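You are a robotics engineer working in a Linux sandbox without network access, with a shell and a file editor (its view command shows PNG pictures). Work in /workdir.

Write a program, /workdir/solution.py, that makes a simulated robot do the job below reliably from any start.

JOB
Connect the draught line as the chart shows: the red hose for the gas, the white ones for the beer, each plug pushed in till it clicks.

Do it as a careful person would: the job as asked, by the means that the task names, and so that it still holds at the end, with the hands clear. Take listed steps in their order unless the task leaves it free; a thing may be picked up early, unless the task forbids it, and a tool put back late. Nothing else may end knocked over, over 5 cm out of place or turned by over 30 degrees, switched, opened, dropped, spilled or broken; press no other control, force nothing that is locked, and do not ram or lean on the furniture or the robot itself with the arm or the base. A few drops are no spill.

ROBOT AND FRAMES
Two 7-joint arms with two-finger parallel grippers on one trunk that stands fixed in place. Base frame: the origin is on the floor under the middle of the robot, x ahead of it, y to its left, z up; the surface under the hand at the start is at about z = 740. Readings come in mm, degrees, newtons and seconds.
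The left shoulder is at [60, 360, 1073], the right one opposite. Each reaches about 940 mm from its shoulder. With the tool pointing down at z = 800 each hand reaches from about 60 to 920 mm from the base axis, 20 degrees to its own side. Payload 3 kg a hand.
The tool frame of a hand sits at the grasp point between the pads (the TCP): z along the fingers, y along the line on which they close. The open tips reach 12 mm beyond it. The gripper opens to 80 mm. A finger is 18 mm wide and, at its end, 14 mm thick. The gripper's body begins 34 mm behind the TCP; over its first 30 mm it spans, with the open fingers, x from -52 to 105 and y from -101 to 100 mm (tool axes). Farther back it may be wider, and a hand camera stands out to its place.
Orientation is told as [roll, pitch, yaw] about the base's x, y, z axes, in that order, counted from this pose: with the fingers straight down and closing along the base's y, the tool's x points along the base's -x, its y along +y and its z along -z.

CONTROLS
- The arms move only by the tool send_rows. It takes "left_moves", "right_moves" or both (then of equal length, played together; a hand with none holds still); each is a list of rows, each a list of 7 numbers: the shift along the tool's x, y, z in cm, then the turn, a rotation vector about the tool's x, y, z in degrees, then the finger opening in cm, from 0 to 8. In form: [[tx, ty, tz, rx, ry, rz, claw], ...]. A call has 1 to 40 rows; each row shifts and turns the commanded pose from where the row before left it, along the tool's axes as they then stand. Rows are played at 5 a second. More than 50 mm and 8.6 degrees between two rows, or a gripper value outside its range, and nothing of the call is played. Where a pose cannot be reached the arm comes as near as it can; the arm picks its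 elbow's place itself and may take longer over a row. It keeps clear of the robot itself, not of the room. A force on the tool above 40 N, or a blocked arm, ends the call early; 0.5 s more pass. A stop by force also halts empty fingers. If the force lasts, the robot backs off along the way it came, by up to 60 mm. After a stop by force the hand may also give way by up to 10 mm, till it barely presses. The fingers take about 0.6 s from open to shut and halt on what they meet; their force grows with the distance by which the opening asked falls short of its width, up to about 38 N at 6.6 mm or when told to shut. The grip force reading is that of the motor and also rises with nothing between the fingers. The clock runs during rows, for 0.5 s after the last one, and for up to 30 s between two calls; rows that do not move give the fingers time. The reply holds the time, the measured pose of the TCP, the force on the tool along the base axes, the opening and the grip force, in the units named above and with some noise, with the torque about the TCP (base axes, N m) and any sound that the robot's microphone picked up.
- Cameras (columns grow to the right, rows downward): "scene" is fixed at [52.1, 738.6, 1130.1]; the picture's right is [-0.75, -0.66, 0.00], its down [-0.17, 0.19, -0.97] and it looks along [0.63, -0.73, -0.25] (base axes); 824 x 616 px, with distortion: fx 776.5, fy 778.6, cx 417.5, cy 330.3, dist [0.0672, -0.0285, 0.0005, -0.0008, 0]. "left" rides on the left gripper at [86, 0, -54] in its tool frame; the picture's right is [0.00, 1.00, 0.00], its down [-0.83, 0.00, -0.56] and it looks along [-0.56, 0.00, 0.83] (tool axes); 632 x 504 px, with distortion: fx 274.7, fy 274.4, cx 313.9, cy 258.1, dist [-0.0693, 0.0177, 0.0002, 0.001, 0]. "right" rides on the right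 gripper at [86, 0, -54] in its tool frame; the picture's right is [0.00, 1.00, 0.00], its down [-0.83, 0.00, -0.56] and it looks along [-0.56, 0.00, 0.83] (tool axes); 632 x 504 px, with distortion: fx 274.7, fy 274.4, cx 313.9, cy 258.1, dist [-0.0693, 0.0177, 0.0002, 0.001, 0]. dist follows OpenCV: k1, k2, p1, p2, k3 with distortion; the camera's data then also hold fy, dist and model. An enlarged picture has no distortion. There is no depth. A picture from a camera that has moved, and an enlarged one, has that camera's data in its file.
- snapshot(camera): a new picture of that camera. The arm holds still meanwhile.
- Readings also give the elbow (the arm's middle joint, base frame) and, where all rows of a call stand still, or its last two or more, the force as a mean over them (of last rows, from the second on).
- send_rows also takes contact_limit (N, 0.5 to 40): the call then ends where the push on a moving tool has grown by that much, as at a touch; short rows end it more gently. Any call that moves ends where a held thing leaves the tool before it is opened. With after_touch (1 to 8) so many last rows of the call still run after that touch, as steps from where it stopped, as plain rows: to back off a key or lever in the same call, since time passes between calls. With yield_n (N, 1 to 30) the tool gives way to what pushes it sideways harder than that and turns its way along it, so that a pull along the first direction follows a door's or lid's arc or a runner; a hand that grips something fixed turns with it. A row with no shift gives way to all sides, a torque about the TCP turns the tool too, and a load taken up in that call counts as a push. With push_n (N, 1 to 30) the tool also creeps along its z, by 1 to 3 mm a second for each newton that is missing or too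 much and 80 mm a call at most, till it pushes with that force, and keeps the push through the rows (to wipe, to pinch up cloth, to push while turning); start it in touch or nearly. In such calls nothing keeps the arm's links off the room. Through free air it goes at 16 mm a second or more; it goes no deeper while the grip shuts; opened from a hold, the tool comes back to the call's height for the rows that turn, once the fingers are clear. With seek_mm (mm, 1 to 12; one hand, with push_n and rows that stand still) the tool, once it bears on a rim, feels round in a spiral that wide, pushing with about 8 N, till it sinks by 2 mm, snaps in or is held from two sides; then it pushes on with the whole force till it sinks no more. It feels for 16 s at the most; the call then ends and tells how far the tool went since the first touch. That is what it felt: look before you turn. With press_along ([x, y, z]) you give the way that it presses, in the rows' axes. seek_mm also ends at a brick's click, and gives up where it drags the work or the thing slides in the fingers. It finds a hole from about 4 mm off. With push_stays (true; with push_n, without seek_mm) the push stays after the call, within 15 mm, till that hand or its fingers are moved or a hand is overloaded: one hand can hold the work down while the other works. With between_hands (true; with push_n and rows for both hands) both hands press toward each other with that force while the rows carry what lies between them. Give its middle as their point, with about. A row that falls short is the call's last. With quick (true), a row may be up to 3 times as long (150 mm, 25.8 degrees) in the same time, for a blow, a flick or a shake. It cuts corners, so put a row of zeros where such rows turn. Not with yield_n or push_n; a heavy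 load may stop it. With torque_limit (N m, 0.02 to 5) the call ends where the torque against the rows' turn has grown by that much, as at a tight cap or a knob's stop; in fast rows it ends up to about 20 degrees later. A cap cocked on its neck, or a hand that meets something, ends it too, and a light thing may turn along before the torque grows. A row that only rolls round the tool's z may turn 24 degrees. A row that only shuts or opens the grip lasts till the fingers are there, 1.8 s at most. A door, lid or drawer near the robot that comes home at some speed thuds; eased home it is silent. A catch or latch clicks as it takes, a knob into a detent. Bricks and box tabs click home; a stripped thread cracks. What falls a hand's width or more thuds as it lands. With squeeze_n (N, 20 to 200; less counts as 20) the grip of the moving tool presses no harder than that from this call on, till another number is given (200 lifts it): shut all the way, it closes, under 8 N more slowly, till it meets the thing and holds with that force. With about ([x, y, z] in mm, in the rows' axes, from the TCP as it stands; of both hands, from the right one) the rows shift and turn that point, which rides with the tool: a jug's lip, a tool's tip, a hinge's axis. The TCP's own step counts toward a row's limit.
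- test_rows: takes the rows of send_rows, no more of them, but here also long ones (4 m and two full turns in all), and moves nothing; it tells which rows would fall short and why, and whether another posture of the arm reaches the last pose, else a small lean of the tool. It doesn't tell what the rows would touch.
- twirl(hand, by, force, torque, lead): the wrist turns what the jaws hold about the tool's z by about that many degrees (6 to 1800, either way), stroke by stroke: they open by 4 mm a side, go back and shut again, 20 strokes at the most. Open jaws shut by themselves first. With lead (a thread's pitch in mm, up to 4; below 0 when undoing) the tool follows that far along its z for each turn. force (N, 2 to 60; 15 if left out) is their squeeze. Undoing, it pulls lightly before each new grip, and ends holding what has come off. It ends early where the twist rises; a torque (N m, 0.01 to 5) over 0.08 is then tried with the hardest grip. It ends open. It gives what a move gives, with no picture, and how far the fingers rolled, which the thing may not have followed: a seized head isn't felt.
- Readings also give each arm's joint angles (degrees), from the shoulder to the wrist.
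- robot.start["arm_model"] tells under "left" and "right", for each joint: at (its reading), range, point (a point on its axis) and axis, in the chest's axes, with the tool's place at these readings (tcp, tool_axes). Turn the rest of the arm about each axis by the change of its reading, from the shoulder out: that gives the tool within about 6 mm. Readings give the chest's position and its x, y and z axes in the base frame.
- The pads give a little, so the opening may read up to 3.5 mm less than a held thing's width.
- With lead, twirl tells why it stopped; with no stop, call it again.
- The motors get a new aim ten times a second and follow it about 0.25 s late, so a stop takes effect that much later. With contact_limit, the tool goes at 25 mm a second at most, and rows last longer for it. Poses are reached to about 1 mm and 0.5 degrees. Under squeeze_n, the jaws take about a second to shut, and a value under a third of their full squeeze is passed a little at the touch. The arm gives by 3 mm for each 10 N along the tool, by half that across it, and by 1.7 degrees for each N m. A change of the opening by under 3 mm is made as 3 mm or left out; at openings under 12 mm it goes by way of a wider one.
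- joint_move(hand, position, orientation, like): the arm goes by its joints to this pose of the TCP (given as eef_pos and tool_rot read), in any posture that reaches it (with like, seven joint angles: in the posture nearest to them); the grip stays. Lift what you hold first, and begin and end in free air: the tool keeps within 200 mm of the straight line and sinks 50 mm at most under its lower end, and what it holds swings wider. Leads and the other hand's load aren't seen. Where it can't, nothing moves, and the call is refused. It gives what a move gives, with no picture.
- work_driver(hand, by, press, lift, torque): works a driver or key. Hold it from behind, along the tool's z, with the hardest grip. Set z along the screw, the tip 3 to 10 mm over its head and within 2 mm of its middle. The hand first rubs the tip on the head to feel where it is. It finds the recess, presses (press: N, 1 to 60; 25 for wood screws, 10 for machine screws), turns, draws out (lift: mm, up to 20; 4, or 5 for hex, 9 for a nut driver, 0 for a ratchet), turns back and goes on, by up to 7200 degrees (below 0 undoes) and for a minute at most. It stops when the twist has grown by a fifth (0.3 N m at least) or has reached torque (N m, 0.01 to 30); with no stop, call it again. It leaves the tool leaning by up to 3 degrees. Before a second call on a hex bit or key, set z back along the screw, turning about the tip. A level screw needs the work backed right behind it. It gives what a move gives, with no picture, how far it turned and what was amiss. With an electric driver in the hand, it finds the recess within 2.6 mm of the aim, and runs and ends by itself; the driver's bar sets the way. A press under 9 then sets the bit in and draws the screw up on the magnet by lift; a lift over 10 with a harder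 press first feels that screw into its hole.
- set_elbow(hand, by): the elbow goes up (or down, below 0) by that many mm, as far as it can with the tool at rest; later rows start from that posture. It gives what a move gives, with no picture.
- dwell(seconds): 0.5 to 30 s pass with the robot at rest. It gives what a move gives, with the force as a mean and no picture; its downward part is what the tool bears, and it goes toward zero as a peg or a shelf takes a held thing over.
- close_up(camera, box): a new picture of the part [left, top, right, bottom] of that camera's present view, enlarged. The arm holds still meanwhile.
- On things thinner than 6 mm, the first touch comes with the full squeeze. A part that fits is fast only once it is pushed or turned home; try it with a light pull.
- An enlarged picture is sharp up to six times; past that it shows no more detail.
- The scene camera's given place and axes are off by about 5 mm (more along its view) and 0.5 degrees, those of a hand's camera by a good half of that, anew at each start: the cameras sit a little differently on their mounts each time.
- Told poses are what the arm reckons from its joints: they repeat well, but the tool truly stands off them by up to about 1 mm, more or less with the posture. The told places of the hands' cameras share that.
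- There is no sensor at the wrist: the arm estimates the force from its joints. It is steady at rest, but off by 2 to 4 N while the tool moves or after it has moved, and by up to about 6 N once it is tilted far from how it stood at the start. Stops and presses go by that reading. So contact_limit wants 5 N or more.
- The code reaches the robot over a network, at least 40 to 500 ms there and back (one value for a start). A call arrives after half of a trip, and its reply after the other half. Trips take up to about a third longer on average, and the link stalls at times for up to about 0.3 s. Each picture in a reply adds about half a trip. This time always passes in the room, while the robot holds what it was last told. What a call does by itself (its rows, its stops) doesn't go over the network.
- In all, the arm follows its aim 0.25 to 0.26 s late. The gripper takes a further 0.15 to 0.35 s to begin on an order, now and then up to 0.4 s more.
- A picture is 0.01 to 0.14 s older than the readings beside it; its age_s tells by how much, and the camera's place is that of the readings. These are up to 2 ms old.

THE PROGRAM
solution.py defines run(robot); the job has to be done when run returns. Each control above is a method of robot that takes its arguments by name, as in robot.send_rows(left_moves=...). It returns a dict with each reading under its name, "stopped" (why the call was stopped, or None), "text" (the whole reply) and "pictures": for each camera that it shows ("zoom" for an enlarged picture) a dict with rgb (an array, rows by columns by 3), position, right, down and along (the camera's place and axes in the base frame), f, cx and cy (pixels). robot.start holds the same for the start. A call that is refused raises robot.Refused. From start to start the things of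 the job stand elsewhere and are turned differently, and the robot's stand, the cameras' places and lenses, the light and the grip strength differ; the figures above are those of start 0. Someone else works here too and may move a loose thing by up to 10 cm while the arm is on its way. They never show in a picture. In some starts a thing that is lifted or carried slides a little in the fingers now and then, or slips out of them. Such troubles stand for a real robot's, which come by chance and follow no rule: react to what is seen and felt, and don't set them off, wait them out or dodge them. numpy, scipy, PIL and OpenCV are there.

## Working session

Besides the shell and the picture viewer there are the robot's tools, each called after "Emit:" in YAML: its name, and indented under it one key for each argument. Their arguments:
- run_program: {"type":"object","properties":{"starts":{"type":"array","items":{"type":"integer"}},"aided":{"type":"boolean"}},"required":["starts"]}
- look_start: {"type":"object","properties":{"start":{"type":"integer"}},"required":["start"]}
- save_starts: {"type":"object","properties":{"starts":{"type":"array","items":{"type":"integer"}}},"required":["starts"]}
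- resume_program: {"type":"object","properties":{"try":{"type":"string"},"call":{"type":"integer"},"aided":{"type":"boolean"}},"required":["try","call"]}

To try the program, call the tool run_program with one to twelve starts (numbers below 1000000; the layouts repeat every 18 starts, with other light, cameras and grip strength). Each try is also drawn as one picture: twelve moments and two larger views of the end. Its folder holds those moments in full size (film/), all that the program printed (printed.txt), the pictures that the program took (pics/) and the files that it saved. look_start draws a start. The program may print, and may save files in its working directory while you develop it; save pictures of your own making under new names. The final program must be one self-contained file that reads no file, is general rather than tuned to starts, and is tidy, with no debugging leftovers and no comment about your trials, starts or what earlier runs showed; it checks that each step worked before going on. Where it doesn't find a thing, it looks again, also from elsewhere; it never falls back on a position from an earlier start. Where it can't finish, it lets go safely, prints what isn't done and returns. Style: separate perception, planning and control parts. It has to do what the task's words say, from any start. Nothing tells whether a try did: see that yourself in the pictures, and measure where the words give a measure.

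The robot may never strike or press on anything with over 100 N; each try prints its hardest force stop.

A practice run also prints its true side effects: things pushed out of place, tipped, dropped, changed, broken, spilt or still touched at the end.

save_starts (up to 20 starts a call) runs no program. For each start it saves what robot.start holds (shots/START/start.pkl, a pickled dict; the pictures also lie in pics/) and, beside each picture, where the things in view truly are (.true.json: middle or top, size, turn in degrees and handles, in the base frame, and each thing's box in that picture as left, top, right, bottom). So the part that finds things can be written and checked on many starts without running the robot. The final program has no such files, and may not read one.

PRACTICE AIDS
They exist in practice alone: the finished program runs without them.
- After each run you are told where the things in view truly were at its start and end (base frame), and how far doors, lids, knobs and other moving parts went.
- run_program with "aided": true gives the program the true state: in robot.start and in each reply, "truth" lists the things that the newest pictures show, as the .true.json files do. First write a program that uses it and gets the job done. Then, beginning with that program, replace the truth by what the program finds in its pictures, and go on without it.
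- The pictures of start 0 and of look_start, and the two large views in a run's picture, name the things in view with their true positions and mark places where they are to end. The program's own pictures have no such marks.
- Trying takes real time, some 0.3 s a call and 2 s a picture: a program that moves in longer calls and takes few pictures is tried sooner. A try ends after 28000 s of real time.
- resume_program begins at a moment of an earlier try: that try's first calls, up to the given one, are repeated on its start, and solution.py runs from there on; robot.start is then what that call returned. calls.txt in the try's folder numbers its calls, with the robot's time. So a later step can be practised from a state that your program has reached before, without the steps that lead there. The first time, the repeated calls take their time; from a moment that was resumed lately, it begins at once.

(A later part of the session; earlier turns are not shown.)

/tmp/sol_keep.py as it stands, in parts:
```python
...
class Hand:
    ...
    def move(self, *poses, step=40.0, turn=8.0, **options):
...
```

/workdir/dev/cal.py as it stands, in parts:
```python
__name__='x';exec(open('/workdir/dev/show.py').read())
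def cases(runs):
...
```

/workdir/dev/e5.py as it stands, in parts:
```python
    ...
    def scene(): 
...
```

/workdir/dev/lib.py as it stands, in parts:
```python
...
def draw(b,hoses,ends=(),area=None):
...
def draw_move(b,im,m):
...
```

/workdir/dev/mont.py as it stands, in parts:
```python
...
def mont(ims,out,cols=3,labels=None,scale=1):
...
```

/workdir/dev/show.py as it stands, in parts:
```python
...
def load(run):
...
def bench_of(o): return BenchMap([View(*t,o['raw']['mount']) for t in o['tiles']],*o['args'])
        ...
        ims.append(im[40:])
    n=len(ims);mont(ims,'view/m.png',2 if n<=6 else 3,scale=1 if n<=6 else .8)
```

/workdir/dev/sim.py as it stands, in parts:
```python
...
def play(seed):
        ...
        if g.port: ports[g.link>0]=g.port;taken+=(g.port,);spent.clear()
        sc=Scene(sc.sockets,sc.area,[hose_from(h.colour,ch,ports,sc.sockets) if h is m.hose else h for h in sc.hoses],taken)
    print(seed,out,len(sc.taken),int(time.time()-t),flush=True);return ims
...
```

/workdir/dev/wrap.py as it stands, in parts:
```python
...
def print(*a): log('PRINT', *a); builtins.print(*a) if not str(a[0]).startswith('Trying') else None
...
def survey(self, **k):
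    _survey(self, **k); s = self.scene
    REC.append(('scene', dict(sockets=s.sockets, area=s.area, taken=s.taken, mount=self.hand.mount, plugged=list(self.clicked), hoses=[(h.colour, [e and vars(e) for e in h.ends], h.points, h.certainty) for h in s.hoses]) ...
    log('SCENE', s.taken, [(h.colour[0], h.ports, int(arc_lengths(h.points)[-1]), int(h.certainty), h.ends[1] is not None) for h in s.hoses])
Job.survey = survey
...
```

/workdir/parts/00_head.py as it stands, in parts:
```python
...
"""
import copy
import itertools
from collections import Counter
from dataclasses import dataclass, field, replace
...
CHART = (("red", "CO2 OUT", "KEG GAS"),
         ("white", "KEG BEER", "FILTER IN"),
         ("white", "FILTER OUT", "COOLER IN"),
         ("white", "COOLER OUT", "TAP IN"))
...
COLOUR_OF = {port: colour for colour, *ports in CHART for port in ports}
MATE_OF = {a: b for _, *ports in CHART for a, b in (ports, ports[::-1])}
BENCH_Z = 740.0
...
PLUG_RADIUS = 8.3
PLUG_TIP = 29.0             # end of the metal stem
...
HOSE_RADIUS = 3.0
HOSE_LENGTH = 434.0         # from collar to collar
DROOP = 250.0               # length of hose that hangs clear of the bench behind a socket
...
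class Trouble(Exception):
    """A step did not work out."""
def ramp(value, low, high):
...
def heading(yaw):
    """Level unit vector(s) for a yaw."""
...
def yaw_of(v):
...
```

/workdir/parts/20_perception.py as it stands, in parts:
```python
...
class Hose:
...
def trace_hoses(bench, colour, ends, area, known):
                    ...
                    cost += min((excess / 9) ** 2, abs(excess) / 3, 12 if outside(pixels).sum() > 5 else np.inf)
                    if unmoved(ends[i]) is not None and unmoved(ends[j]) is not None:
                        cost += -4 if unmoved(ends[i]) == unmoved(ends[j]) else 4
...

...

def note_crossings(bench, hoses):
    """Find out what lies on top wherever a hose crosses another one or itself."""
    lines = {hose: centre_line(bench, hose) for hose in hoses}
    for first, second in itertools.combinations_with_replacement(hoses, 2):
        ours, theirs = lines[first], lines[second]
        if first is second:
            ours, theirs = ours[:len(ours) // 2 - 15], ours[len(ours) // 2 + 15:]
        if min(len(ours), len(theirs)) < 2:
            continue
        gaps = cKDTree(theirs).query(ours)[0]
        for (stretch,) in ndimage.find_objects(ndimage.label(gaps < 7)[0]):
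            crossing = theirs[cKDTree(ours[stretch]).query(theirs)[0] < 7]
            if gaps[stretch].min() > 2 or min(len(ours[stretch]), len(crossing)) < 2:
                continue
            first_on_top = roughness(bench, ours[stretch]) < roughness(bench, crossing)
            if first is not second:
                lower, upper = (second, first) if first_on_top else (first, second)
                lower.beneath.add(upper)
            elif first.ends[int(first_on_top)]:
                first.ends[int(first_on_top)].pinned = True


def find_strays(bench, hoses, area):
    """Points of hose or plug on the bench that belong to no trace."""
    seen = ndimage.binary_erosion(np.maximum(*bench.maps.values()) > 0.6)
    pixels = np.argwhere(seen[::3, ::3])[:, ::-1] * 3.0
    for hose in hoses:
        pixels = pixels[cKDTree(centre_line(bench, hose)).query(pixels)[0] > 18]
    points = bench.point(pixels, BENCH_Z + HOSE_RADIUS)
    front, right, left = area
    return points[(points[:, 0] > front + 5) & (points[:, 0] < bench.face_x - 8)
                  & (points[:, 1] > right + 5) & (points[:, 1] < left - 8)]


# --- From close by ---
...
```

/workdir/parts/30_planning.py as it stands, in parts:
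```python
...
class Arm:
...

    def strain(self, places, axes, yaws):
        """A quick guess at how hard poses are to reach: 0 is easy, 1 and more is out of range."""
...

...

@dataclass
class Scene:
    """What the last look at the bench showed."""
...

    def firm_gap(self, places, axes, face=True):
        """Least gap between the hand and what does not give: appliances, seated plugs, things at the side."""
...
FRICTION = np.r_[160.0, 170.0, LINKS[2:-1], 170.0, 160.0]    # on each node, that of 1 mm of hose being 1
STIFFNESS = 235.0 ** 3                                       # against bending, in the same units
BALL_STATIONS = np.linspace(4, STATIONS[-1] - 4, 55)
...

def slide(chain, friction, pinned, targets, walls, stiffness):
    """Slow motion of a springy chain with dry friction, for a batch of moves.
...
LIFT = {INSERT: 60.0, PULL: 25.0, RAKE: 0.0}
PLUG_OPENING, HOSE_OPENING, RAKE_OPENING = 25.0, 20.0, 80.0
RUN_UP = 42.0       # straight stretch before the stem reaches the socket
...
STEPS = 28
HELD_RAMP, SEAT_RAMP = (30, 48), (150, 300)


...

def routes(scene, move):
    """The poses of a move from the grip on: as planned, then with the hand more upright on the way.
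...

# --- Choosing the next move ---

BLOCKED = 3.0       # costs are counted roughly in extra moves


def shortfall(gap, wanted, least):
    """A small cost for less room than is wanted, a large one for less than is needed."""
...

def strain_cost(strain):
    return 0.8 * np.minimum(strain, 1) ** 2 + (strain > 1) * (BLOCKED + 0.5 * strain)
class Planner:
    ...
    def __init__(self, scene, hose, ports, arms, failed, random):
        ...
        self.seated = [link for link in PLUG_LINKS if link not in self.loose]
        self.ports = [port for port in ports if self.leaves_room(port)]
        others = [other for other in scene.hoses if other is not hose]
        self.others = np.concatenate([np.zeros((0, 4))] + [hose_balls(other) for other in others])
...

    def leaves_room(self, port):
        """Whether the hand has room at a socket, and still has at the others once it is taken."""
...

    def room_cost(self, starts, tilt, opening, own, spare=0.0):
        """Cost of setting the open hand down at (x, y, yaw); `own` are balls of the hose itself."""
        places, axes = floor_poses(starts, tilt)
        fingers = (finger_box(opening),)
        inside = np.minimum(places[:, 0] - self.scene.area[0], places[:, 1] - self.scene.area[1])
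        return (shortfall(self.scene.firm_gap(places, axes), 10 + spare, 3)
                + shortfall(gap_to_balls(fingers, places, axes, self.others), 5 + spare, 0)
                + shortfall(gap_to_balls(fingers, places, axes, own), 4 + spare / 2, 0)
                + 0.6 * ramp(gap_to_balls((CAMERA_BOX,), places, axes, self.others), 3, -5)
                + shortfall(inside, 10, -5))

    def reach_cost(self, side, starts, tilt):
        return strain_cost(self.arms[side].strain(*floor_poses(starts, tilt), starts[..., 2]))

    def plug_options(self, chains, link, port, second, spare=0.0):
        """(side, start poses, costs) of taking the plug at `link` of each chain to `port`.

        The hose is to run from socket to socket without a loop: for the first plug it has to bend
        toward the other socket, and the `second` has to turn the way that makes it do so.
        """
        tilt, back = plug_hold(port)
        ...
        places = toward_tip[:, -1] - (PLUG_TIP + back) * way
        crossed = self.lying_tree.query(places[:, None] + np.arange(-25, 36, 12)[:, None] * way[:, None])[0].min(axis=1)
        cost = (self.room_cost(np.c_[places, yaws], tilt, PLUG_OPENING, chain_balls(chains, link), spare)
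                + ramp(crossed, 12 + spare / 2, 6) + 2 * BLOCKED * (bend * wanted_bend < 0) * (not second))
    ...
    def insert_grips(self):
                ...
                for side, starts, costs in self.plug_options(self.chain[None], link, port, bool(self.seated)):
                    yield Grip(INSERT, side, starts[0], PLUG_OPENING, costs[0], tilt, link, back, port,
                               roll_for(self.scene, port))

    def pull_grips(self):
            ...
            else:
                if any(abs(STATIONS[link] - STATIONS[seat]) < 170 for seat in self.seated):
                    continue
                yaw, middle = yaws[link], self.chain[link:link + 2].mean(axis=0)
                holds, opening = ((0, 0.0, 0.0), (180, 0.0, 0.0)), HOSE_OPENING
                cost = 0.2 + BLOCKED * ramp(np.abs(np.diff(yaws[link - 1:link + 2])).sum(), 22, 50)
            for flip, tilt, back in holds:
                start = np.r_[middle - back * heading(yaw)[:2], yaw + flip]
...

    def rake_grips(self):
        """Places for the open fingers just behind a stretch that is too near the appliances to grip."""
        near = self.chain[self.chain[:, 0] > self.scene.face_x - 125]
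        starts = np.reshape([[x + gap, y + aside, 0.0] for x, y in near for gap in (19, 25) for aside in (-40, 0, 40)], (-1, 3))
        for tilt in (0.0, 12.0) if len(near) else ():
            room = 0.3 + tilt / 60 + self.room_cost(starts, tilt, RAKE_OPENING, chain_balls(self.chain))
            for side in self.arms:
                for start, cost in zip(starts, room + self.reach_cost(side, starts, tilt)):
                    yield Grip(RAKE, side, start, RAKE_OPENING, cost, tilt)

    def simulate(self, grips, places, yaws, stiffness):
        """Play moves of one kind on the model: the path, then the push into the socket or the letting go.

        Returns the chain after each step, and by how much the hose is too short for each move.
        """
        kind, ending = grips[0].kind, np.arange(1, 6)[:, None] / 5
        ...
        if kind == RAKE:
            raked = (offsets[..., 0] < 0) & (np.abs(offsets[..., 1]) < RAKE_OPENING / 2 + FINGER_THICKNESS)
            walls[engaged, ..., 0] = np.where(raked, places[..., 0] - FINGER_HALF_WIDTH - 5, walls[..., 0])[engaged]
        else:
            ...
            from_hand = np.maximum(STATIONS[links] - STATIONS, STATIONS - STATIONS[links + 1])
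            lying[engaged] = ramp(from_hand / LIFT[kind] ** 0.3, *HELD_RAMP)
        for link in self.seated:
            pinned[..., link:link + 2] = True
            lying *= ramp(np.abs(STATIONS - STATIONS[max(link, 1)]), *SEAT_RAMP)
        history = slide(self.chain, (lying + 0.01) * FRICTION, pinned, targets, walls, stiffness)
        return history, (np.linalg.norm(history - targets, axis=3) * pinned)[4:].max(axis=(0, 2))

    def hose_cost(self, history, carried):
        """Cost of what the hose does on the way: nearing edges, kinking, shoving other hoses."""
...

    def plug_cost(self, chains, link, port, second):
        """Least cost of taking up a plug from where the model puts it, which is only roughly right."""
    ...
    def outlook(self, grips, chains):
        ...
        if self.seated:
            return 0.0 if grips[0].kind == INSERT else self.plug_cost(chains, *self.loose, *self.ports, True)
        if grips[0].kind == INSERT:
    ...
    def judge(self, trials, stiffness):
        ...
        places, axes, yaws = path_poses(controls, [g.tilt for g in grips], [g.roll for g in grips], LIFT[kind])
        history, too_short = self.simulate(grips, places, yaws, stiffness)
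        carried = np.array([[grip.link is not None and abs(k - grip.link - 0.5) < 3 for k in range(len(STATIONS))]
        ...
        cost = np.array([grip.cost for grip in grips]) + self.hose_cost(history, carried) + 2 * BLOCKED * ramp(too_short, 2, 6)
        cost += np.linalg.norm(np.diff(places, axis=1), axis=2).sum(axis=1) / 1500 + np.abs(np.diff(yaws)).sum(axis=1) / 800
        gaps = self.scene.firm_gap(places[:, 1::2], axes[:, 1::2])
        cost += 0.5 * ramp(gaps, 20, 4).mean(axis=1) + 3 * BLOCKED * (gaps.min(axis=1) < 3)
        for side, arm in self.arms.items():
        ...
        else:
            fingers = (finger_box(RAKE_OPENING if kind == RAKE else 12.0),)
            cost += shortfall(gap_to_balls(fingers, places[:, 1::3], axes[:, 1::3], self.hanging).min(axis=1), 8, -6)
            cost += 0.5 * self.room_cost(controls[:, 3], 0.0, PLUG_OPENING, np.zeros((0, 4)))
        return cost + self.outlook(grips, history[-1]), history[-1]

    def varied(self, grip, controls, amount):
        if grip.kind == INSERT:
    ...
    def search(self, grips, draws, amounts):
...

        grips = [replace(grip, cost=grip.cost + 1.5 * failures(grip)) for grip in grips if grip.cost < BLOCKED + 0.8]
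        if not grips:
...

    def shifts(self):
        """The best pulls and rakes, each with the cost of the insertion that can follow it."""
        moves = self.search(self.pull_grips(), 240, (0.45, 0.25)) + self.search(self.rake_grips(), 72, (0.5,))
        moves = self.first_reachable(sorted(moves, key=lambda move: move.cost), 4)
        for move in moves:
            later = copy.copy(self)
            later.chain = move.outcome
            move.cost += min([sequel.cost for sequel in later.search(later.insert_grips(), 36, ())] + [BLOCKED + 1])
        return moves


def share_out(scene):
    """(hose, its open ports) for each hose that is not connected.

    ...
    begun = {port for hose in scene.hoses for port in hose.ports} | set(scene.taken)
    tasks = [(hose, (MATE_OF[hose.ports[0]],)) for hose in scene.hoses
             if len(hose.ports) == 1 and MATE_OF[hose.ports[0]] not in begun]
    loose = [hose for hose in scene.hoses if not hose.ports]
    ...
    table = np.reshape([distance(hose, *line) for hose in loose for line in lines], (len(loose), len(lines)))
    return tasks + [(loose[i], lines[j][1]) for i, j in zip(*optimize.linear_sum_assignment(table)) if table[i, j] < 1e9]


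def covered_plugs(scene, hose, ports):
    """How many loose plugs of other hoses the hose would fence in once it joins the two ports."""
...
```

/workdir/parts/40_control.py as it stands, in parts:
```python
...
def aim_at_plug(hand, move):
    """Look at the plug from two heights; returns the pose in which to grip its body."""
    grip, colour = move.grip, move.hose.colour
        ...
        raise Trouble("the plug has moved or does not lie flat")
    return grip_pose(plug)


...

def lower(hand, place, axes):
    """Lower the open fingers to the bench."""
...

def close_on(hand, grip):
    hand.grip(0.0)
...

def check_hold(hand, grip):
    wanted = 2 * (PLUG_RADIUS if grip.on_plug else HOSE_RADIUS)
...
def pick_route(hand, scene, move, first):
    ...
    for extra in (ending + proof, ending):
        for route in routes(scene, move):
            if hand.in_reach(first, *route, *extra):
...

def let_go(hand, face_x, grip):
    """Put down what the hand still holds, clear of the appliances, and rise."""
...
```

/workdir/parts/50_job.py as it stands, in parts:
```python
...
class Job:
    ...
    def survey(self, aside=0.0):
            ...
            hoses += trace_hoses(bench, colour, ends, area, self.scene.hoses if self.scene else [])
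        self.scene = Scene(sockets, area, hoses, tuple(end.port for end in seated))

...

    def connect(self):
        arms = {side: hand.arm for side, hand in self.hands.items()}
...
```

```bash
cd /workdir && python3 - <<'EOF'
p='parts/30_planning.py';s=open(p).read()
def sub(a,b):
    global s
    assert s.count(a)==1,(s.count(a),a)
    s=s.replace(a,b)
def between(a,b,new):
    global s
    i=s.index(a);j=s.index(b,i);s=s[:i]+new+s[j:]
sub('HELD_RAMP, SEAT_RAMP = (30, 48), (150, 300)\n','')
sub('*HELD_RAMP','40, 60');sub('*SEAT_RAMP','150, 300')
sub('STIFFNESS = 235.0','STIFFNESS = 230.0')
sub('''    def strain(self, places, axes, yaws):''','''    def safe_tilt(self, places, yaws):
        """The most that the hand may tilt without lining up with the forearm, which flips the wrist."""
        way = places - self.points[0]
        lean = (np.hypot(way[..., 0], way[..., 1]) - 300) / 9.5
        return lean - 10 + 0.35 * np.abs(wrap(yaws - yaw_of(way)))

    def strain(self, places, axes, yaws):''')
sub('''@dataclass
class Scene:''','''def plan_view(*balls):
    """A function that tells how far points are from the nearest ball as seen from above, up to 60 mm."""
    tree = cKDTree(np.concatenate([np.zeros((0, 4)), *balls])[:, :2])
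    return lambda points: np.minimum(tree.query(points[..., :2], distance_upper_bound=60)[0], 60)


@dataclass
class Scene:''')
sub('''    def firm_gap(self''','''    def inside(self, points):
        """How far points are from the open edges of the bench."""
        return np.minimum(points[..., 0] - self.area[0], points[..., 1] - self.area[1])

    def firm_gap(self''')
sub('''def slide(chain,''','''def self_gap(chains):
    """How near the two halves of each chain come to each other."""
    places, third = BALL_SHARES @ chains, len(BALL_STATIONS) * 2 // 5
    return np.linalg.norm(places[..., :third, None, :] - places[..., None, -third:, :], axis=-1).min(axis=(-2, -1))


def slide(chain,''')
between('def routes(scene, move):','# --- Choosing the next move ---','''def routes(scene, move, arm):
    """The poses of a move from the grip on, with the hand more or less upright on the way."""
    grip = move.grip
    lift = LIFT[grip.kind]
    place, axes = floor_poses(grip.start, grip.tilt)
    places, all_axes, yaws = path_poses(move.controls, grip.tilt, grip.roll, lift, steps=14)
    places, all_axes, yaws = np.r_[[place + lift * Z], places], np.r_[[axes], all_axes], np.r_[grip.start[2], yaws]
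    easing = np.clip(grip.tilt - arm.safe_tilt(places, yaws), 0, grip.tilt)
    for dips in (easing, 0.0, grip.tilt / 2, grip.tilt) if grip.kind == INSERT else (0.0,):
        dips = np.outer(dips + np.zeros(len(places)), Y)
        eased = places + 0.6 * dips[:, 1:2] * Z, all_axes @ Rotation.from_rotvec(dips, degrees=True).as_matrix()
        if not dips.any() or scene.firm_gap(*eased).min() > 3:
            yield [(places[0], axes), *zip(*eased), (places[-1], all_axes[-1])]


''')
between('def shortfall(gap','def strain_cost','''def shortfall(gap, wanted, least, price=BLOCKED):
    """A small cost for less room than is wanted, a large one for less than is needed."""
    return 0.5 * ramp(gap, wanted, least) + (gap < least) * (price + (least - gap) / 20)


def edge_cost(inside):
    """Cost of a plug that lies so far from the edge of the bench."""
    return 1.5 * ramp(inside, 50, 10) ** 2 + BLOCKED * ramp(inside, 12, -5) + np.maximum(-inside, 0) / 40


''')
sub('''BLOCKED = 3.0       # costs are counted roughly in extra moves
''','''# Costs are counted roughly in extra moves.
BLOCKED = 3.0       # what is done only as a last resort
BARRED = 9.0        # what is never done
''')
between("        others = [other for other in scene.hoses if other is not hose]","    def leaves_room",'''        balls = {other: hose_balls(other) for other in scene.hoses if other is not hose}
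        self.others = np.concatenate([np.c_[scene.strays, np.full(len(scene.strays), HOSE_RADIUS)], *balls.values()])
        self.fixed = np.concatenate([np.zeros((0, 4))] + [balls[other] for other in balls if len(other.ports) == 2])
        self.movable = {other: plan_view(balls[other]) for other in balls if len(other.ports) < 2}
        self.to_lying = plan_view(self.others[self.others[:, 2] < BENCH_Z + 15])
        self.to_upper = plan_view(*(balls[other] for other in hose.beneath))

''')
between("    def room_cost(self","    def reach_cost",'''    def room_cost(self, starts, tilt, opening, own, spare=0.0):
        """Cost of setting the open hand down at (x, y, yaw); `own` are balls of the hose itself.

        For a place that is only foreseen, `spare` asks for more room, and nothing is barred yet.
        """
        places, axes = floor_poses(starts, tilt)
        fingers, price = (finger_box(opening),), BLOCKED if spare else BARRED
        return (shortfall(self.scene.firm_gap(places, axes), 10 + spare, 3, price)
                + shortfall(gap_to_balls(fingers, places, axes, self.fixed), 8, 1, price)
                + shortfall(gap_to_balls(fingers, places, axes, self.others), 5 + spare, 0)
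                + shortfall(gap_to_balls(fingers, places, axes, own), 4 + spare / 2, 0)
                + 0.6 * ramp(gap_to_balls((CAMERA_BOX,), places, axes, self.others), 3, -5)
                + shortfall(self.scene.inside(places), 10, -5))

    def pinned_cost(self, link):
        """Cost of lifting the hose at a link where its other half lies across it."""
        end = self.hose.ends[link > len(LINKS) / 2]
        return 2.0 * bool(end and end.pinned)

''')
sub('''        crossed = self.lying_tree.query(places[:, None] + np.arange(-25, 36, 12)[:, None] * way[:, None])[0].min(axis=1)
''','''        crossed = self.to_lying(places[:, None] + np.arange(-25, 36, 12)[:, None] * way[:, None]).min(axis=1)
''')
sub('''                    yield Grip(INSERT, side, starts[0], PLUG_OPENING, costs[0], tilt, link, back, port,
                               roll_for(self.scene, port))''','''                    yield Grip(INSERT, side, starts[0], PLUG_OPENING, costs[0] + self.pinned_cost(link), tilt, link,
                               back, port, roll_for(self.scene, port))''')
sub('''                if any(abs(STATIONS[link] - STATIONS[seat]) < 170 for seat in self.seated):
                    continue
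''','''                bend = np.abs(np.diff(yaws[link - 1:link + 2])).sum()
                if bend > 38 or any(abs(STATIONS[link] - STATIONS[max(seat, 1)]) < DROOP for seat in self.seated):
                    continue
''')
sub('''                holds, opening = ((0, 0.0, 0.0), (180, 0.0, 0.0)), HOSE_OPENING
                cost = 0.2 + BLOCKED * ramp(np.abs(np.diff(yaws[link - 1:link + 2])).sum(), 22, 50)
''','''                holds, opening, cost = ((0, 0.0, 0.0), (180, 0.0, 0.0)), HOSE_OPENING, 0.2 + 1.5 * ramp(bend, 22, 38)
            cost += self.pinned_cost(link)
''')
between("    def rake_grips","    def simulate",'''    def rake_grips(self):
        """Places for the fingers just behind a stretch that is too near the appliances to grip."""
        near = self.chain[self.chain[:, 0] > self.scene.face_x - 135]
        starts = np.reshape([[x + gap, y, 0.0] for x, y in near for gap in (17, 22, 27)], (-1, 3))
        for tilt, opening in itertools.product((0.0, 14.0, 28.0), (1.0, 45.0, 80.0)) if len(near) else ():
            room = 0.3 + tilt / 100 + self.room_cost(starts, tilt, opening, chain_balls(self.chain))
            for side in self.arms:
                for start, cost in zip(starts, room + self.reach_cost(side, starts, tilt)):
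                    yield Grip(RAKE, side, start, opening, cost, tilt)

''')
sub('''        Returns the chain after each step, and by how much the hose is too short for each move.
''','''        Returns the chain after each step, which of its nodes lie on the bench then, and by how much
        the hose is too short for each move.
''')
sub('''            raked = (offsets[..., 0] < 0) & (np.abs(offsets[..., 1]) < RAKE_OPENING / 2 + FINGER_THICKNESS)
''','''            half = np.array([[grip.opening / 2 + FINGER_THICKNESS] for grip in grips])
            raked = (offsets[..., 0] < 0) & (np.abs(offsets[..., 1]) < half)
''')
sub('''        return history, (np.linalg.norm(history - targets, axis=3) * pinned)[4:].max(axis=(0, 2))
''','''        return history, lying > 0.3, (np.linalg.norm(history - targets, axis=3) * pinned)[4:].max(axis=(0, 2))
''')
between("    def hose_cost","    def plug_cost",'''    def hose_cost(self, history):
        """Cost of what the hose does on the way: nearing edges, kinking, ending across itself."""
        left = self.scene.area[2]
        inside = self.scene.inside(history)
        plug_nodes = [link + k for link in self.loose for k in (0, 1)]
        peril = edge_cost(inside[..., plug_nodes].min(axis=2)) + np.maximum(-inside, 0).sum(axis=2) / 150
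        peril += 0.7 * ramp(history[..., plug_nodes, 1].max(axis=2), left - 40, left - 5)
        peril += 0.3 * ramp(history[..., 1].max(axis=2), left - 20, left - 3)
        kink = np.abs(np.diff(link_yaws(history[::4]))).max(axis=(0, 2))
        return (peril.max(axis=0) - peril[0] + 0.5 * peril[-1] + BLOCKED * ramp(kink, 55, 100) ** 2
                + 2.5 * ramp(self_gap(history[-1]), 24, 8))

    def shove_cost(self, history, lying):
        """Cost of running into other hoses, and of ending on a loose one."""
        steps = np.diff(history, axis=0)
        plugs = np.isin(np.arange(len(STATIONS)), [link + k for link in self.loose for k in (0, 1)])
        touching = (self.to_lying(history[1:]) < 12) & lying
        cost = (np.linalg.norm(steps, axis=3) * touching * np.where(plugs, 0.006, 0.0003)).sum(axis=(0, 2))
        for other, distance in self.movable.items():
            gaps = distance(history)
            meets = (gaps[1:] < np.minimum(gaps[:-1], 12)) & lying & (plugs | (self.hose not in other.beneath))
            shoves = (steps * np.logical_or.accumulate(meets)[..., None]).sum(axis=0)
            shove = shoves[np.arange(len(shoves)), np.linalg.norm(shoves, axis=2).argmax(axis=1)]
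            ends = np.array([end.centre[:2] for end in other.ends if end])
            before, after = (edge_cost(self.scene.inside(ends + by).min(axis=-1) - 20) for by in (0, shove[:, None]))
            cost += np.linalg.norm(shove, axis=1) / 120 + np.maximum(after - before, 0)
            final = distance(BALL_SHARES @ history[-1])
            cost += 0.8 * ramp(final.min(axis=1), 25, 6) + 0.03 * ramp(final, 25, 6).sum(axis=1)
        return cost

''')
between("        history, too_short = self.simulate","        cost += np.linalg.norm(np.diff(places",'''        history, lying, too_short = self.simulate(grips, places, yaws, stiffness)
        history = np.r_[np.broadcast_to(self.chain, history[:1].shape), history]
        cost = np.array([grip.cost for grip in grips]) + self.hose_cost(history) + self.shove_cost(history, lying)
        cost += 2 * BLOCKED * ramp(too_short, 2, 6) + 2.0 * ramp(self.to_upper(places).min(axis=1), 25, 8)
''')
sub("+ 3 * BLOCKED * (gaps.min(axis=1) < 3)","+ BARRED * (gaps.min(axis=1) < 3)")
between("            fingers = (finger_box(RAKE_OPENING if kind","        return cost + self.outlook",'''            fingers = (finger_box(max(grip.opening for grip in grips) if kind == RAKE else 12.0),)
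            gaps = gap_to_balls(fingers, places[:, ::2], axes[:, ::2], self.fixed)
            cost += shortfall(gaps.min(axis=1), 10, 0, BARRED)
        if kind == PULL:
            released = np.array([own_room(chain, grip.link) for chain, grip in zip(history[-6], grips)])
            cost += 0.5 * self.room_cost(controls[:, 3], 0.0, PLUG_OPENING, np.zeros((0, 4))) + released
''')
open(p,'w').write(s)
EOF
```

```text
(no output)
```

```bash
cd /workdir && python3 - <<'EOF'
p='parts/30_planning.py';s=open(p).read()
def sub(a,b):
    global s
    assert s.count(a)==1,(s.count(a),a)
    s=s.replace(a,b)
def between(a,b,new):
    global s
    i=s.index(a);j=s.index(b,i) if b else len(s);s=s[:i]+new+s[j:]
sub("PLUG_OPENING, HOSE_OPENING, RAKE_OPENING = 25.0, 20.0, 80.0","PLUG_OPENING, HOSE_OPENING, RAKE_OPENINGS = 25.0, 20.0, (15.0, 45.0, 80.0)")
sub("(1.0, 45.0, 80.0)) if","RAKE_OPENINGS) if")
sub("*zip(*eased), (places[-1], all_axes[-1])]","*zip(*eased), (places[-1] + 6 * X * (grip.kind == RAKE), all_axes[-1])]")
sub('''        return 2.0 * bool(end and end.pinned)
''','''        return 2.0 * bool(end and end.pinned and self_gap(self.chain) < 10)
''')
between("    def hose_cost","    def plug_cost",'''    def hose_cost(self, history):
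        """Cost of what the hose does on the way: nearing the edges and kinking."""
        left = self.scene.area[2]
        inside = self.scene.inside(history)
        peril = edge_cost(inside[..., self.plug_nodes].min(axis=2)) + np.maximum(-inside, 0).sum(axis=2) / 150
        peril += 0.7 * ramp(history[..., self.plug_nodes, 1].max(axis=2), left - 40, left - 5)
        peril += 0.3 * ramp(history[..., 1].max(axis=2), left - 20, left - 3)
        kink = np.abs(np.diff(link_yaws(history[::4]))).max(axis=(0, 2))
        return peril.max(axis=0) - peril[0] + 0.5 * peril[-1] + BLOCKED * ramp(kink, 55, 100) ** 2

    def shove_cost(self, history, lying):
        """Cost of running into other hoses; a loose one is shoved along, maybe toward an edge."""
        steps = np.diff(history, axis=0)
        touching = (self.to_lying(history[1:]) < 12) & lying
        cost = (np.linalg.norm(steps, axis=3) * touching * np.where(self.plug_nodes, 0.006, 0.0003)).sum(axis=(0, 2))
        for other, distance in self.movable.items():
            gaps = distance(history)
            meets = (gaps[1:] < np.minimum(gaps[:-1], 12)) & lying & (self.plug_nodes | (self.hose not in other.beneath))
            shoves = (steps * np.logical_or.accumulate(meets)[..., None]).sum(axis=0)
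            shove = shoves[np.arange(len(shoves)), np.linalg.norm(shoves, axis=2).argmax(axis=1)]
            ends = np.array([end.centre[:2] for end in other.ends if end])
            before, after = (edge_cost(self.scene.inside(ends + by).min(axis=-1) - 20) for by in (0, shove[:, None]))
            cost += np.linalg.norm(shove, axis=1) / 120 + np.maximum(after - before, 0)
        return cost

    def tangle_cost(self, chains):
        """Cost of leaving the hose across itself, on a loose hose or still under one that lies on it."""
        cost = 2.5 * ramp(self_gap(chains), 24, 8)
        for distance in (*self.movable.values(), self.to_upper):
            nearness = ramp(distance(BALL_SHARES @ chains), 22, 6)
            cost += 0.8 * nearness.max(axis=1) + 0.03 * nearness.sum(axis=1)
        return cost

    def hand_cost(self, grips, places, axes, yaws):
        """Cost of the hand's own way: its length, its room and the strain on the arm."""
        kind = grips[0].kind
        cost = np.linalg.norm(np.diff(places, axis=1), axis=2).sum(axis=1) / 1500 + np.abs(np.diff(yaws)).sum(axis=1) / 800
        for side, arm in self.arms.items():
            rows = [k for k, grip in enumerate(grips) if grip.side == side]
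            cost[rows] += 0.5 * strain_cost(arm.strain(places[rows], axes[rows], yaws[rows]).max(axis=1))
        if self.to_upper(BALL_SHARES @ self.chain).min() < 10:      # to pass over that hose would hook the two
            cost += 2.0 * ramp(self.to_upper(places).min(axis=1), 25, 8)
        places, axes, yaws = places[:, 1::2], axes[:, 1::2], yaws[:, 1::2]
        gaps = self.scene.firm_gap(places, axes)
        cost += 0.5 * ramp(gaps, 20, 4).mean(axis=1) + BARRED * (gaps.min(axis=1) < 3)
        if kind == INSERT:
            tips = places[..., 0] + np.array([[PLUG_TIP + grip.back] for grip in grips]) * heading(yaws)[..., 0]
            return cost + 2.0 * ramp(tips[:, 3:].max(axis=1), self.scene.face_x - RUN_UP + 3, self.scene.face_x - 15)
        fingers = (finger_box(max(grip.opening for grip in grips)),)
        cost += shortfall(gap_to_balls(fingers, places, axes, self.fixed).min(axis=1), 8, -2, BARRED)
        if kind == RAKE:
            return cost + 0.6 * ramp(gap_to_balls((CAMERA_BOX,), places, axes, self.others).min(axis=1), 3, -5)
        return cost + 0.5 * self.room_cost(np.c_[places[:, -1, :2], yaws[:, -1]], 0.0, PLUG_OPENING, np.zeros((0, 4)))

''')
sub('''        self.ports = [port for port''','''        self.plug_nodes = np.isin(np.arange(len(STATIONS)), [link + k for link in self.loose for k in (0, 1)])
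        self.ports = [port for port''')
between("        history, lying, too_short = self.simulate","    def varied",'''        history, lying, too_short = self.simulate(grips, places, yaws, stiffness)
        history = np.r_[np.broadcast_to(self.chain, history[:1].shape), history]
        cost = (np.array([grip.cost for grip in grips]) + self.hand_cost(grips, places, axes, yaws)
                + self.hose_cost(history) + self.shove_cost(history, lying) + 2 * BLOCKED * ramp(too_short, 2, 6))
        if kind == PULL:        # a hose that is wound round the fingers would be lifted with them
            at_hand = np.abs(np.arange(len(LINKS) - 1) + 0.5 - [[grip.link] for grip in grips]) < 2
            cost += 1.5 * ramp((np.abs(np.diff(link_yaws(history[STEPS]))) * at_hand).sum(axis=1), 80, 140)
        if kind != INSERT or not self.seated:
            cost += self.tangle_cost(history[-1]) + self.outlook(grips, history[-1])
        return cost, history[-1]

''')
sub("            return 0.0 if grips[0].kind == INSERT else self.plug_cost(","            return self.plug_cost(")
sub("grip.cost + 1.5 * failures(grip))","grip.cost + 0.7 * failures(grip) ** 2)")
between("    def shifts(self):","def share_out",'''    def shifts(self):
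        """The best pulls and rakes."""
        moves = self.search(self.pull_grips(), 240, (0.45, 0.25)) + self.search(self.rake_grips(), 96, (0.5,))
        return self.first_reachable(sorted(moves, key=lambda move: move.cost), 4)

    def sequel_cost(self, move):
        """Cost of the best insertion after a shift."""
        later = copy.copy(self)
        later.chain = move.outcome
        return min([sequel.cost for sequel in later.search(later.insert_grips(), 36, ())] + [BLOCKED + 1])


''')
between("def covered_plugs",None,'''def fenced_in(scene, hose, ports):
    """How much of the other loose hoses the hose would fence in once it joins the two ports.

    Plugs count most, the more so the nearer they lie to the appliances.
    """
    first, second = (scene.sockets[port][:2] for port in ports)
    half = np.array([0.0, abs(first[1] - second[1]) / 2 + 20])
    half[0] = 40 + np.sqrt(max((HOSE_LENGTH / 2) ** 2 - half[1] ** 2, 1.0))

    def within(points):
        return ramp(np.linalg.norm((points[..., :2] - (first + second) / 2) / half, axis=-1), 1.1, 0.8)

    others = [other for other in scene.hoses if other is not hose and len(other.ports) < 2]
    plugs = [end.centre for other in others for end in other.ends if end and not end.port]
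    return (sum(within(other.points).mean() for other in others)
            + sum(within(plug) * (1 + 2 * ramp(scene.face_x - plug[0], 170, 70)) for plug in plugs))


def choose_move(scene, arms, failed, spent, random):
    """The best next move. A begun hose comes first, and one that would fence others in comes late.

    A hose that lies on the one whose turn it is gets pulled off it. `spent` counts the fruitless
    moves toward each port: they make a risky insertion, or another hose, more welcome.
    """
    tasks = share_out(scene)
    planners = {hose: Planner(scene, hose, ports, arms, failed, random) for hose, ports in tasks.items()}
    shifts = functools.cache(lambda hose: planners[hose].shifts())

    def delay(hose):
        return 0.6 * spent[tasks[hose][0]] + (0.0 if hose.ports else 6.0 + 2.0 * fenced_in(scene, hose, tasks[hose]))

    def offers(hose):
        """(cost, move) of the ways to get on with a hose."""
        planner, tries = planners[hose], spent[tasks[hose][0]]
        shift_cost = 0.3 + 0.4 * tries
        uppers = [upper for upper in hose.beneath if upper in planners and planners[upper].ports]
        unsure = hose.ports and hose.colour == "white" and hose.certainty < 6 - tries
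        own = [] if unsure else [(move.cost, move) for move in planner.insertions()]
        if not own or own[0][0] > 1.3 + shift_cost:
            own += [(move.cost + shift_cost + planner.sequel_cost(move), move) for move in shifts(hose)]
        return ([(cost + BLOCKED * bool(uppers), move) for cost, move in own]
                + [(move.cost + shift_cost + 1.0, move) for upper in uppers for move in shifts(upper)])

    best = None
    for hose in sorted((hose for hose in tasks if planners[hose].ports), key=delay):
        if best and best.cost < delay(hose) + 2.0:
            break
        for cost, move in offers(hose):
            if move.cost < BARRED + BLOCKED and (best is None or cost + delay(hose) < best.cost):
                best = replace(move, cost=cost + delay(hose), ports=tasks[hose])
    return best
''')
sub('"""(hose, its open ports) for each hose that is not connected.','"""The open ports that each hose which is not connected is meant for.')
sub('''    tasks = [(hose, (MATE_OF[hose.ports[0]],)) for hose in scene.hoses
             if len(hose.ports) == 1 and MATE_OF[hose.ports[0]] not in begun]''','''    tasks = {hose: (MATE_OF[hose.ports[0]],) for hose in scene.hoses
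             if len(hose.ports) == 1 and MATE_OF[hose.ports[0]] not in begun}''')
sub("    return tasks + [(loose[i], lines[j][1]) for i, j in zip(*optimize.linear_sum_assignment(table)) if table[i, j] < 1e9]",
    "    return tasks | {loose[i]: lines[j][1] for i, j in zip(*optimize.linear_sum_assignment(table)) if table[i, j] < 1e9}")
sub("BARRED = 9.0 ","BARRED = 30.0")
sub("if move.cost < BARRED + BLOCKED and","if move.cost < BARRED / 2 and")
open(p,'w').write(s)

p='parts/00_head.py';s=open(p).read()
sub("import copy\n","import copy\nimport functools\n")
open(p,'w').write(s)

p='parts/20_perception.py';s=open(p).read()
sub('''                    if unmoved(ends[i]) is not None and''','''                    if ends[i].port and ends[j].port:
                        cost += -4 if MATE_OF[ends[i].port] == ends[j].port else 8
                    elif unmoved(ends[i]) is not None and''')
open(p,'w').write(s)

p='parts/40_control.py';s=open(p).read()
sub("""    return grip_pose(plug)
""","""    return grip_pose(plug), plug.centre[2] - BENCH_Z - PLUG_RADIUS
""")
sub('''"""Look at the plug from two heights; returns the pose in which to grip its body."""''','''"""Look at the plug from two heights; returns the pose in which to grip it and how high it is propped."""''')
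between("def close_on","def check_hold","")
sub("for route in routes(scene, move):","for route in routes(scene, move, hand.arm):")
between("def let_go",None,'''def carry_back(hand, route):
    """Take what is still in hand back along the route."""
    if hand.width > 2:
        nearest = np.argmin([np.linalg.norm(place - hand.position) + 50 * np.linalg.norm(axes - hand.axes)
                             for place, axes in route])
        hand.move(*route[nearest::-1], step=18, turn=7, contact_limit=20)


def let_go(hand, grip):
    """Put down what the hand still holds, and rise."""
    if hand.opening == 0:
        if hand.width > 2:
            hand.shift((floor_height(grip.tilt) + 3 - hand.aim[0][2]) * Z, step=10, contact_limit=8)
        hand.grip(grip.opening)
    if hand.position[2] < BENCH_Z + 40 and not hand.shift(50 * Z, step=12, contact_limit=12):
        hand.shift(-20 * Z, step=10, contact_limit=8)       # hooked: make room and try again
        hand.grip(grip.opening + 20)
    hand.rise()
''')
sub("hand.grip(grip.opening + 20)","hand.grip(min(grip.opening + 20, 80.0))")
open(p,'w').write(s)

p='parts/50_job.py';s=open(p).read()
between("        self.scene = Scene(","    def connect",'''        note_crossings(bench, hoses)
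        self.scene = Scene(sockets, area, hoses, tuple(end.port for end in seated), find_strays(bench, hoses, area))

    def missing(self):
        """The lines of the chart that the last look does not show as connected."""
        if self.scene is None:
            return [ports for _, *ports in CHART]
        astray = {port for hose in self.scene.hoses for port in hose.ports
                  if hose.certainty > 10 and len(hose.ports) == 2 and MATE_OF[port] not in hose.ports}
        return [ports for _, *ports in CHART if not set(ports) <= set(self.scene.taken) - astray]

    def carry_out(self, move):
        grip = move.grip
        hand = self.use(grip.side)
        try:
            (place, axes), propped = aim(hand, move)
            route = pick_route(hand, self.scene, move, (place, axes))
            lower(hand, place, axes)
            too_high = hand.position[2] - place[2] - 0.7 * np.clip(propped, 0.0, 6.0)
            if grip.kind != RAKE:
                hand.grip(0.0)
                check_hold(hand, grip)
            try:
                carry(hand, route)
                if grip.kind == INSERT:
                    plug_in(hand, self.sockets[grip.side][grip.port], grip, too_high)
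                    self.clicked = [port for port in self.clicked if port != grip.port] + [grip.port]
            except Trouble:
                carry_back(hand, route)
                raise
        finally:
            let_go(hand, grip)

''')
open(p,'w').write(s)

p='parts/40_control.py';s=open(p).read()
sub('''def lower(hand''','''def aim(hand, move):
    """The pose in which the move begins, and how high a plug there is propped off the bench."""
    grip = move.grip
    if grip.on_plug:
        return aim_at_plug(hand, move)
    return (aim_at_stretch(hand, move) if grip.kind == PULL else aim_at_rake(hand, move)), 0.0


def lower(hand''')
sub('''def aim(hand, move):''','''def aim_at_rake(hand, move):
    """See from close by that the hose still lies as it did; returns the pose in which to begin raking."""
    grip, points = move.grip, move.hose.points
    hover(hand, grip, 140)
    k = np.linalg.norm(points[1:-1, :2] - grip.start[:2], axis=1).argmin() + 1
    view = hand.look_round(points[k], 35)
    shift, contrast = find_stretch(view, move.hose.colour, points[k], yaw_of(points[k + 1] - points[k - 1]))
    if contrast < 0.5 or abs(shift) > 4:
        raise Trouble("the hose is not where it was")
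    place, axes = floor_poses(grip.start, grip.tilt)
    if not hand.move((np.r_[place[:2], hand.aim[0][2]], axes)):
        raise Trouble("the place is out of reach")
    return place, axes


def aim(hand, move):''')
open(p,'w').write(s)

p='dev/wrap.py';s=open(p).read()
sub("plugged=list(self.clicked),","plugged=list(self.clicked), strays=s.strays, beneath=[[s.hoses.index(u) for u in h.beneath] for h in s.hoses],")
sub("h.ends[1] is not None) for h in s.hoses])","h.ends[1] is not None, [s.hoses.index(u) for u in h.beneath]) for h in s.hoses], 'strays', len(s.strays))")
open(p,'w').write(s)
p='dev/sim.py';s=open(p).read()
sub("H,())","H,(),np.zeros((0,3)))");sub("sc.hoses],taken)","sc.hoses],taken,np.zeros((0,3)))")
open(p,'w').write(s)
EOF
cat > dev/plan.py <<'EOF'
# re-perceive and re-plan recorded scenes:  plan.py run:k run:k ...
__name__='x';exec(open('/workdir/dev/show.py').read())
def perceive(o,prev=None):
    b=bench_of(o);s=o['scene'];seated=[seated_end(p,s.sockets[p]) for p in s.taken];H=[]
    for colour in("red","white"):
        ends=[e for e in seated if COLOUR_OF[e.port]==colour]+find_plugs(b,colour,seated)
        H+=trace_hoses(b,colour,ends,s.area,prev.hoses if prev else [])
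    note_crossings(b,H);return b,Scene(s.sockets,s.area,H,s.taken,find_strays(b,H,s.area))
def replan(a,seed=0):
    run,k=a.split(':');k=int(k);st,O=load('runs/'+run);arms={s:Arm(st,s) for s in('left','right')}
    b,sc=perceive(O[k],O[k-1]['scene'] if k else None);t=time.time()
    m=choose_move(sc,arms,[],Counter(),np.random.default_rng(seed))
    print(a,'beneath',[[sc.hoses.index(u) for u in h.beneath] for h in sc.hoses],'strays',len(sc.strays),m and (m.grip.kind,sc.hoses.index(m.hose),m.grip.tilt,m.grip.opening,round(m.cost,1)),'%.0fs'%(time.time()-t))
    im=draw(b,sc.hoses,[e for h in sc.hoses for e in h.ends if e],sc.area)
    for u in b.pixel(sc.strays).astype(int).tolist() if len(sc.strays) else (): cv2.circle(im,u,2,(0,128,255),-1)
    if m: im[:60]=0;draw_move(b,im,m);im[40:70]=im[5:35]
    cv2.putText(im,a,(560,62),0,.6,(0,255,255),2);return im[40:]
if sys.argv[0].endswith('plan.py'):
    ims=[replan(a) for a in sys.argv[1:]];n=len(ims);mont(ims,'view/m.png',2 if n<=4 else 3,scale=1 if n<=4 else .7)
EOF
export OMP_NUM_THREADS=1; python3 -V; python3 dev/plan.py 011_start6:0 011_start6:3 011_start7:0 011_start7:4 011_start11:0 011_start0:0
```

```text
Python 3.13.15
011_start6:0 beneath [[3], [], [], []] strays 0 ('pull', 3, 0.0, 20.0, np.float64(10.8)) 5s
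011_start6:3 beneath [[3], [], [], [0]] strays 0 ('rake', 2, 28.0, 80.0, np.float64(15.6)) 1s
011_start7:0 beneath [[], [3], [], []] strays 13 ('insert', 3, 30.0, 25.0, np.float64(9.4)) 4s
011_start7:4 beneath [[], [], [1], []] strays 6 ('rake', 0, 0.0, 15.0, np.float64(17.9)) 1s
011_start11:0 beneath [[], [], [], [0]] strays 3 ('pull', 0, 25.0, 25.0, np.float64(11.7)) 6s
011_start0:0 beneath [[], [], [], []] strays 0 ('insert', 3, 30.0, 25.0, np.float64(11.6)) 5s
```

View /workdir/view/m.png

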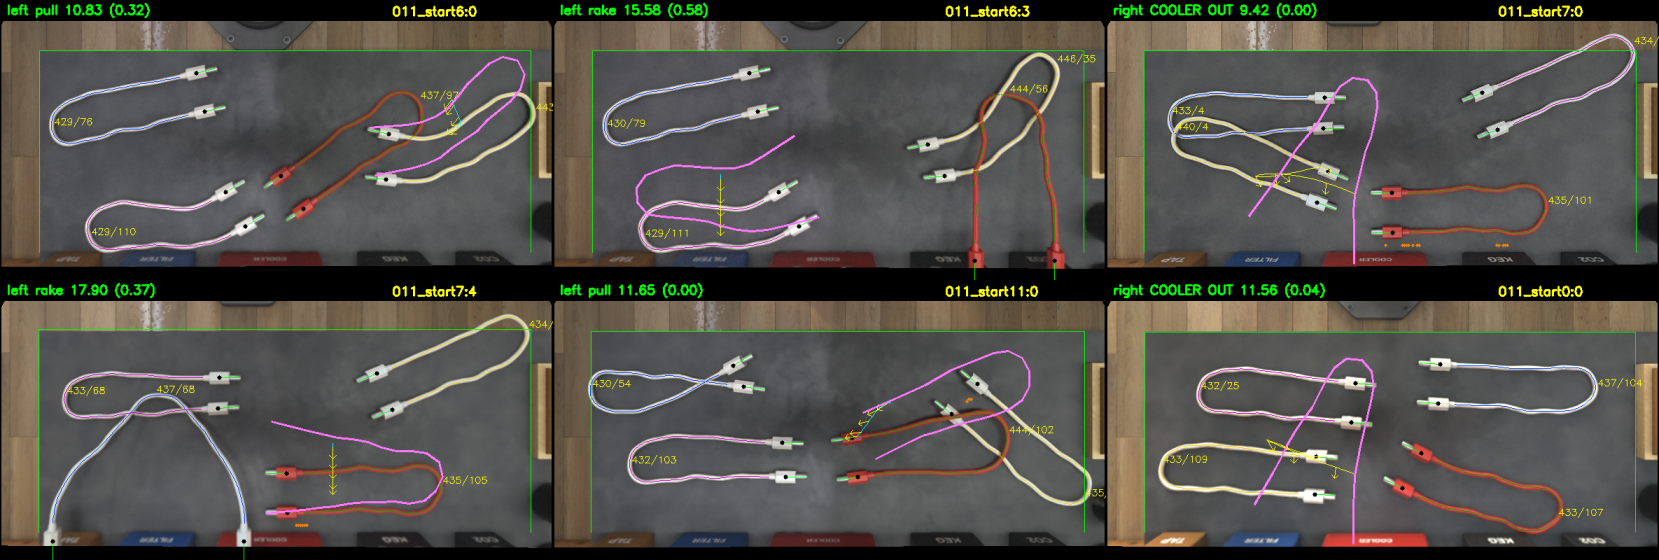

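```bash
cd /workdir && cat >> dev/plan.py <<'EOF'
def breakdown(P,m):
    g=m.grip;G=[g];pl,ax,yw=path_poses(m.controls[None],[g.tilt],[g.roll],LIFT[g.kind])
    h,ly,ts=P.simulate(G,pl,yw,STIFFNESS);h=np.r_[np.broadcast_to(P.chain,h[:1].shape),h]
    d=dict(grip=g.cost,hand=P.hand_cost(G,pl,ax,yw)[0],hose=P.hose_cost(h)[0],shove=P.shove_cost(h,ly)[0],short=ts[0])
    if g.kind!=INSERT or not P.seated: d.update(tangle=P.tangle_cost(h[-1])[0],outlook=P.outlook(G,h[-1])[0])
    if g.kind!=INSERT: d['sequel']=P.sequel_cost(m)
    return '%s %s L%s %.1f: '%(g.kind,g.port or '',g.link,m.cost)+' '.join('%s %.1f'%kv for kv in d.items())
def explain(a):
    run,k=a.split(':');k=int(k);st,O=load('runs/'+run);arms={s:Arm(st,s) for s in('left','right')}
    b,sc=perceive(O[k],O[k-1]['scene'] if k else None);print(a)
    for h,ports in share_out(sc).items():
        P=Planner(sc,h,ports,arms,[],np.random.default_rng(0))
        print(' hose',sc.hoses.index(h),ports,'fence %.1f'%(fenced_in(sc,h,ports) if not h.ports else 0))
        for m in P.insertions()+P.shifts()[:1]: print('    ',breakdown(P,m))
EOF
cat > dev/ex.py <<'EOF'
exec(open('/workdir/dev/plan.py').read())
for a in sys.argv[1:]: explain(a)
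EOF
export OMP_NUM_THREADS=1; python3 dev/ex.py 011_start0:0 011_start6:0 011_start7:4
```

```text
011_start0:0
 hose 0 ('CO2 OUT', 'KEG GAS') fence 0.3
     pull  L0 5.5: grip 0.0 hand 0.2 hose 0.0 shove 0.0 short 0.0 tangle 0.0 outlook 5.2 sequel 4.0
 hose 1 ('KEG BEER', 'FILTER IN') fence 11.6
     insert KEG BEER L0 2.6: grip 0.0 hand 0.2 hose 0.1 shove 0.0 short 0.3 tangle 1.0 outlook 2.6
     pull  L21 0.0: grip 0.0 hand 0.0 hose 0.0 shove 0.0 short 0.0 tangle 0.0 outlook 0.0 sequel 2.6
 hose 2 ('FILTER OUT', 'COOLER IN') fence 7.2
     insert FILTER OUT L21 1.3: grip 0.0 hand 0.2 hose 0.0 shove 0.0 short 0.3 tangle 1.0 outlook 0.0
     pull  L0 0.0: grip 0.0 hand 0.0 hose 0.0 shove 0.0 short 0.0 tangle 0.0 outlook 0.0 sequel 1.5
 hose 3 ('COOLER OUT', 'TAP IN') fence 0.3
     insert COOLER OUT L21 4.2: grip 0.0 hand 0.3 hose 0.9 shove 1.6 short 0.3 tangle 1.2 outlook 0.1
     pull  L16 4.1: grip 0.5 hand 0.2 hose 1.2 shove 0.0 short 0.1 tangle 1.0 outlook 1.1 sequel 2.7
011_start6:0
 hose 0 ('CO2 OUT', 'KEG GAS') fence 0.5
     pull  L3 1.7: grip 0.2 hand 0.1 hose 0.0 shove 0.0 short 0.1 tangle 0.0 outlook 1.4 sequel 3.7
 hose 1 ('FILTER OUT', 'COOLER IN') fence 8.8
     insert FILTER OUT L21 1.2: grip 0.0 hand 0.2 hose 0.0 shove 0.0 short 0.3 tangle 1.0 outlook 0.0
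     pull  L0 0.1: grip 0.0 hand 0.0 hose 0.1 shove 0.0 short 0.0 tangle 0.0 outlook 0.0 sequel 1.3
 hose 2 ('COOLER OUT', 'TAP IN') fence 0.3
     rake  LNone 4.7: grip 0.6 hand 0.1 hose 0.0 shove 0.0 short 0.0 tangle 0.0 outlook 4.0 sequel 4.0
 hose 3 ('KEG BEER', 'FILTER IN') fence 11.5
     pull  L17 2.6: grip 0.3 hand 0.1 hose 0.0 shove 0.0 short 0.2 tangle 0.9 outlook 1.2 sequel 4.0
011_start7:4
 hose 0 ('CO2 OUT', 'KEG GAS') fence 0.1
     rake  LNone 7.3: grip 0.4 hand 0.0 hose 0.0 shove 0.0 short 0.0 tangle 0.0 outlook 6.9 sequel 4.0
 hose 2 ('FILTER OUT', 'COOLER IN') fence 5.1
     insert COOLER IN L21 7.5: grip 0.2 hand 0.3 hose 2.1 shove 0.2 short 0.3 tangle 1.9 outlook 1.7
     pull  L21 0.5: grip 0.0 hand 0.1 hose 0.0 shove 0.1 short 0.0 tangle 0.3 outlook 0.1 sequel 1.6
 hose 3 ('KEG BEER', 'FILTER IN') fence 6.3
     insert KEG BEER L21 1.2: grip 0.0 hand 0.2 hose 0.0 shove 0.0 short 0.3 tangle 1.0 outlook 0.0
     pull  L21 0.0: grip 0.0 hand 0.0 hose 0.0 shove 0.0 short 0.0 tangle 0.0 outlook 0.0 sequel 1.2
```

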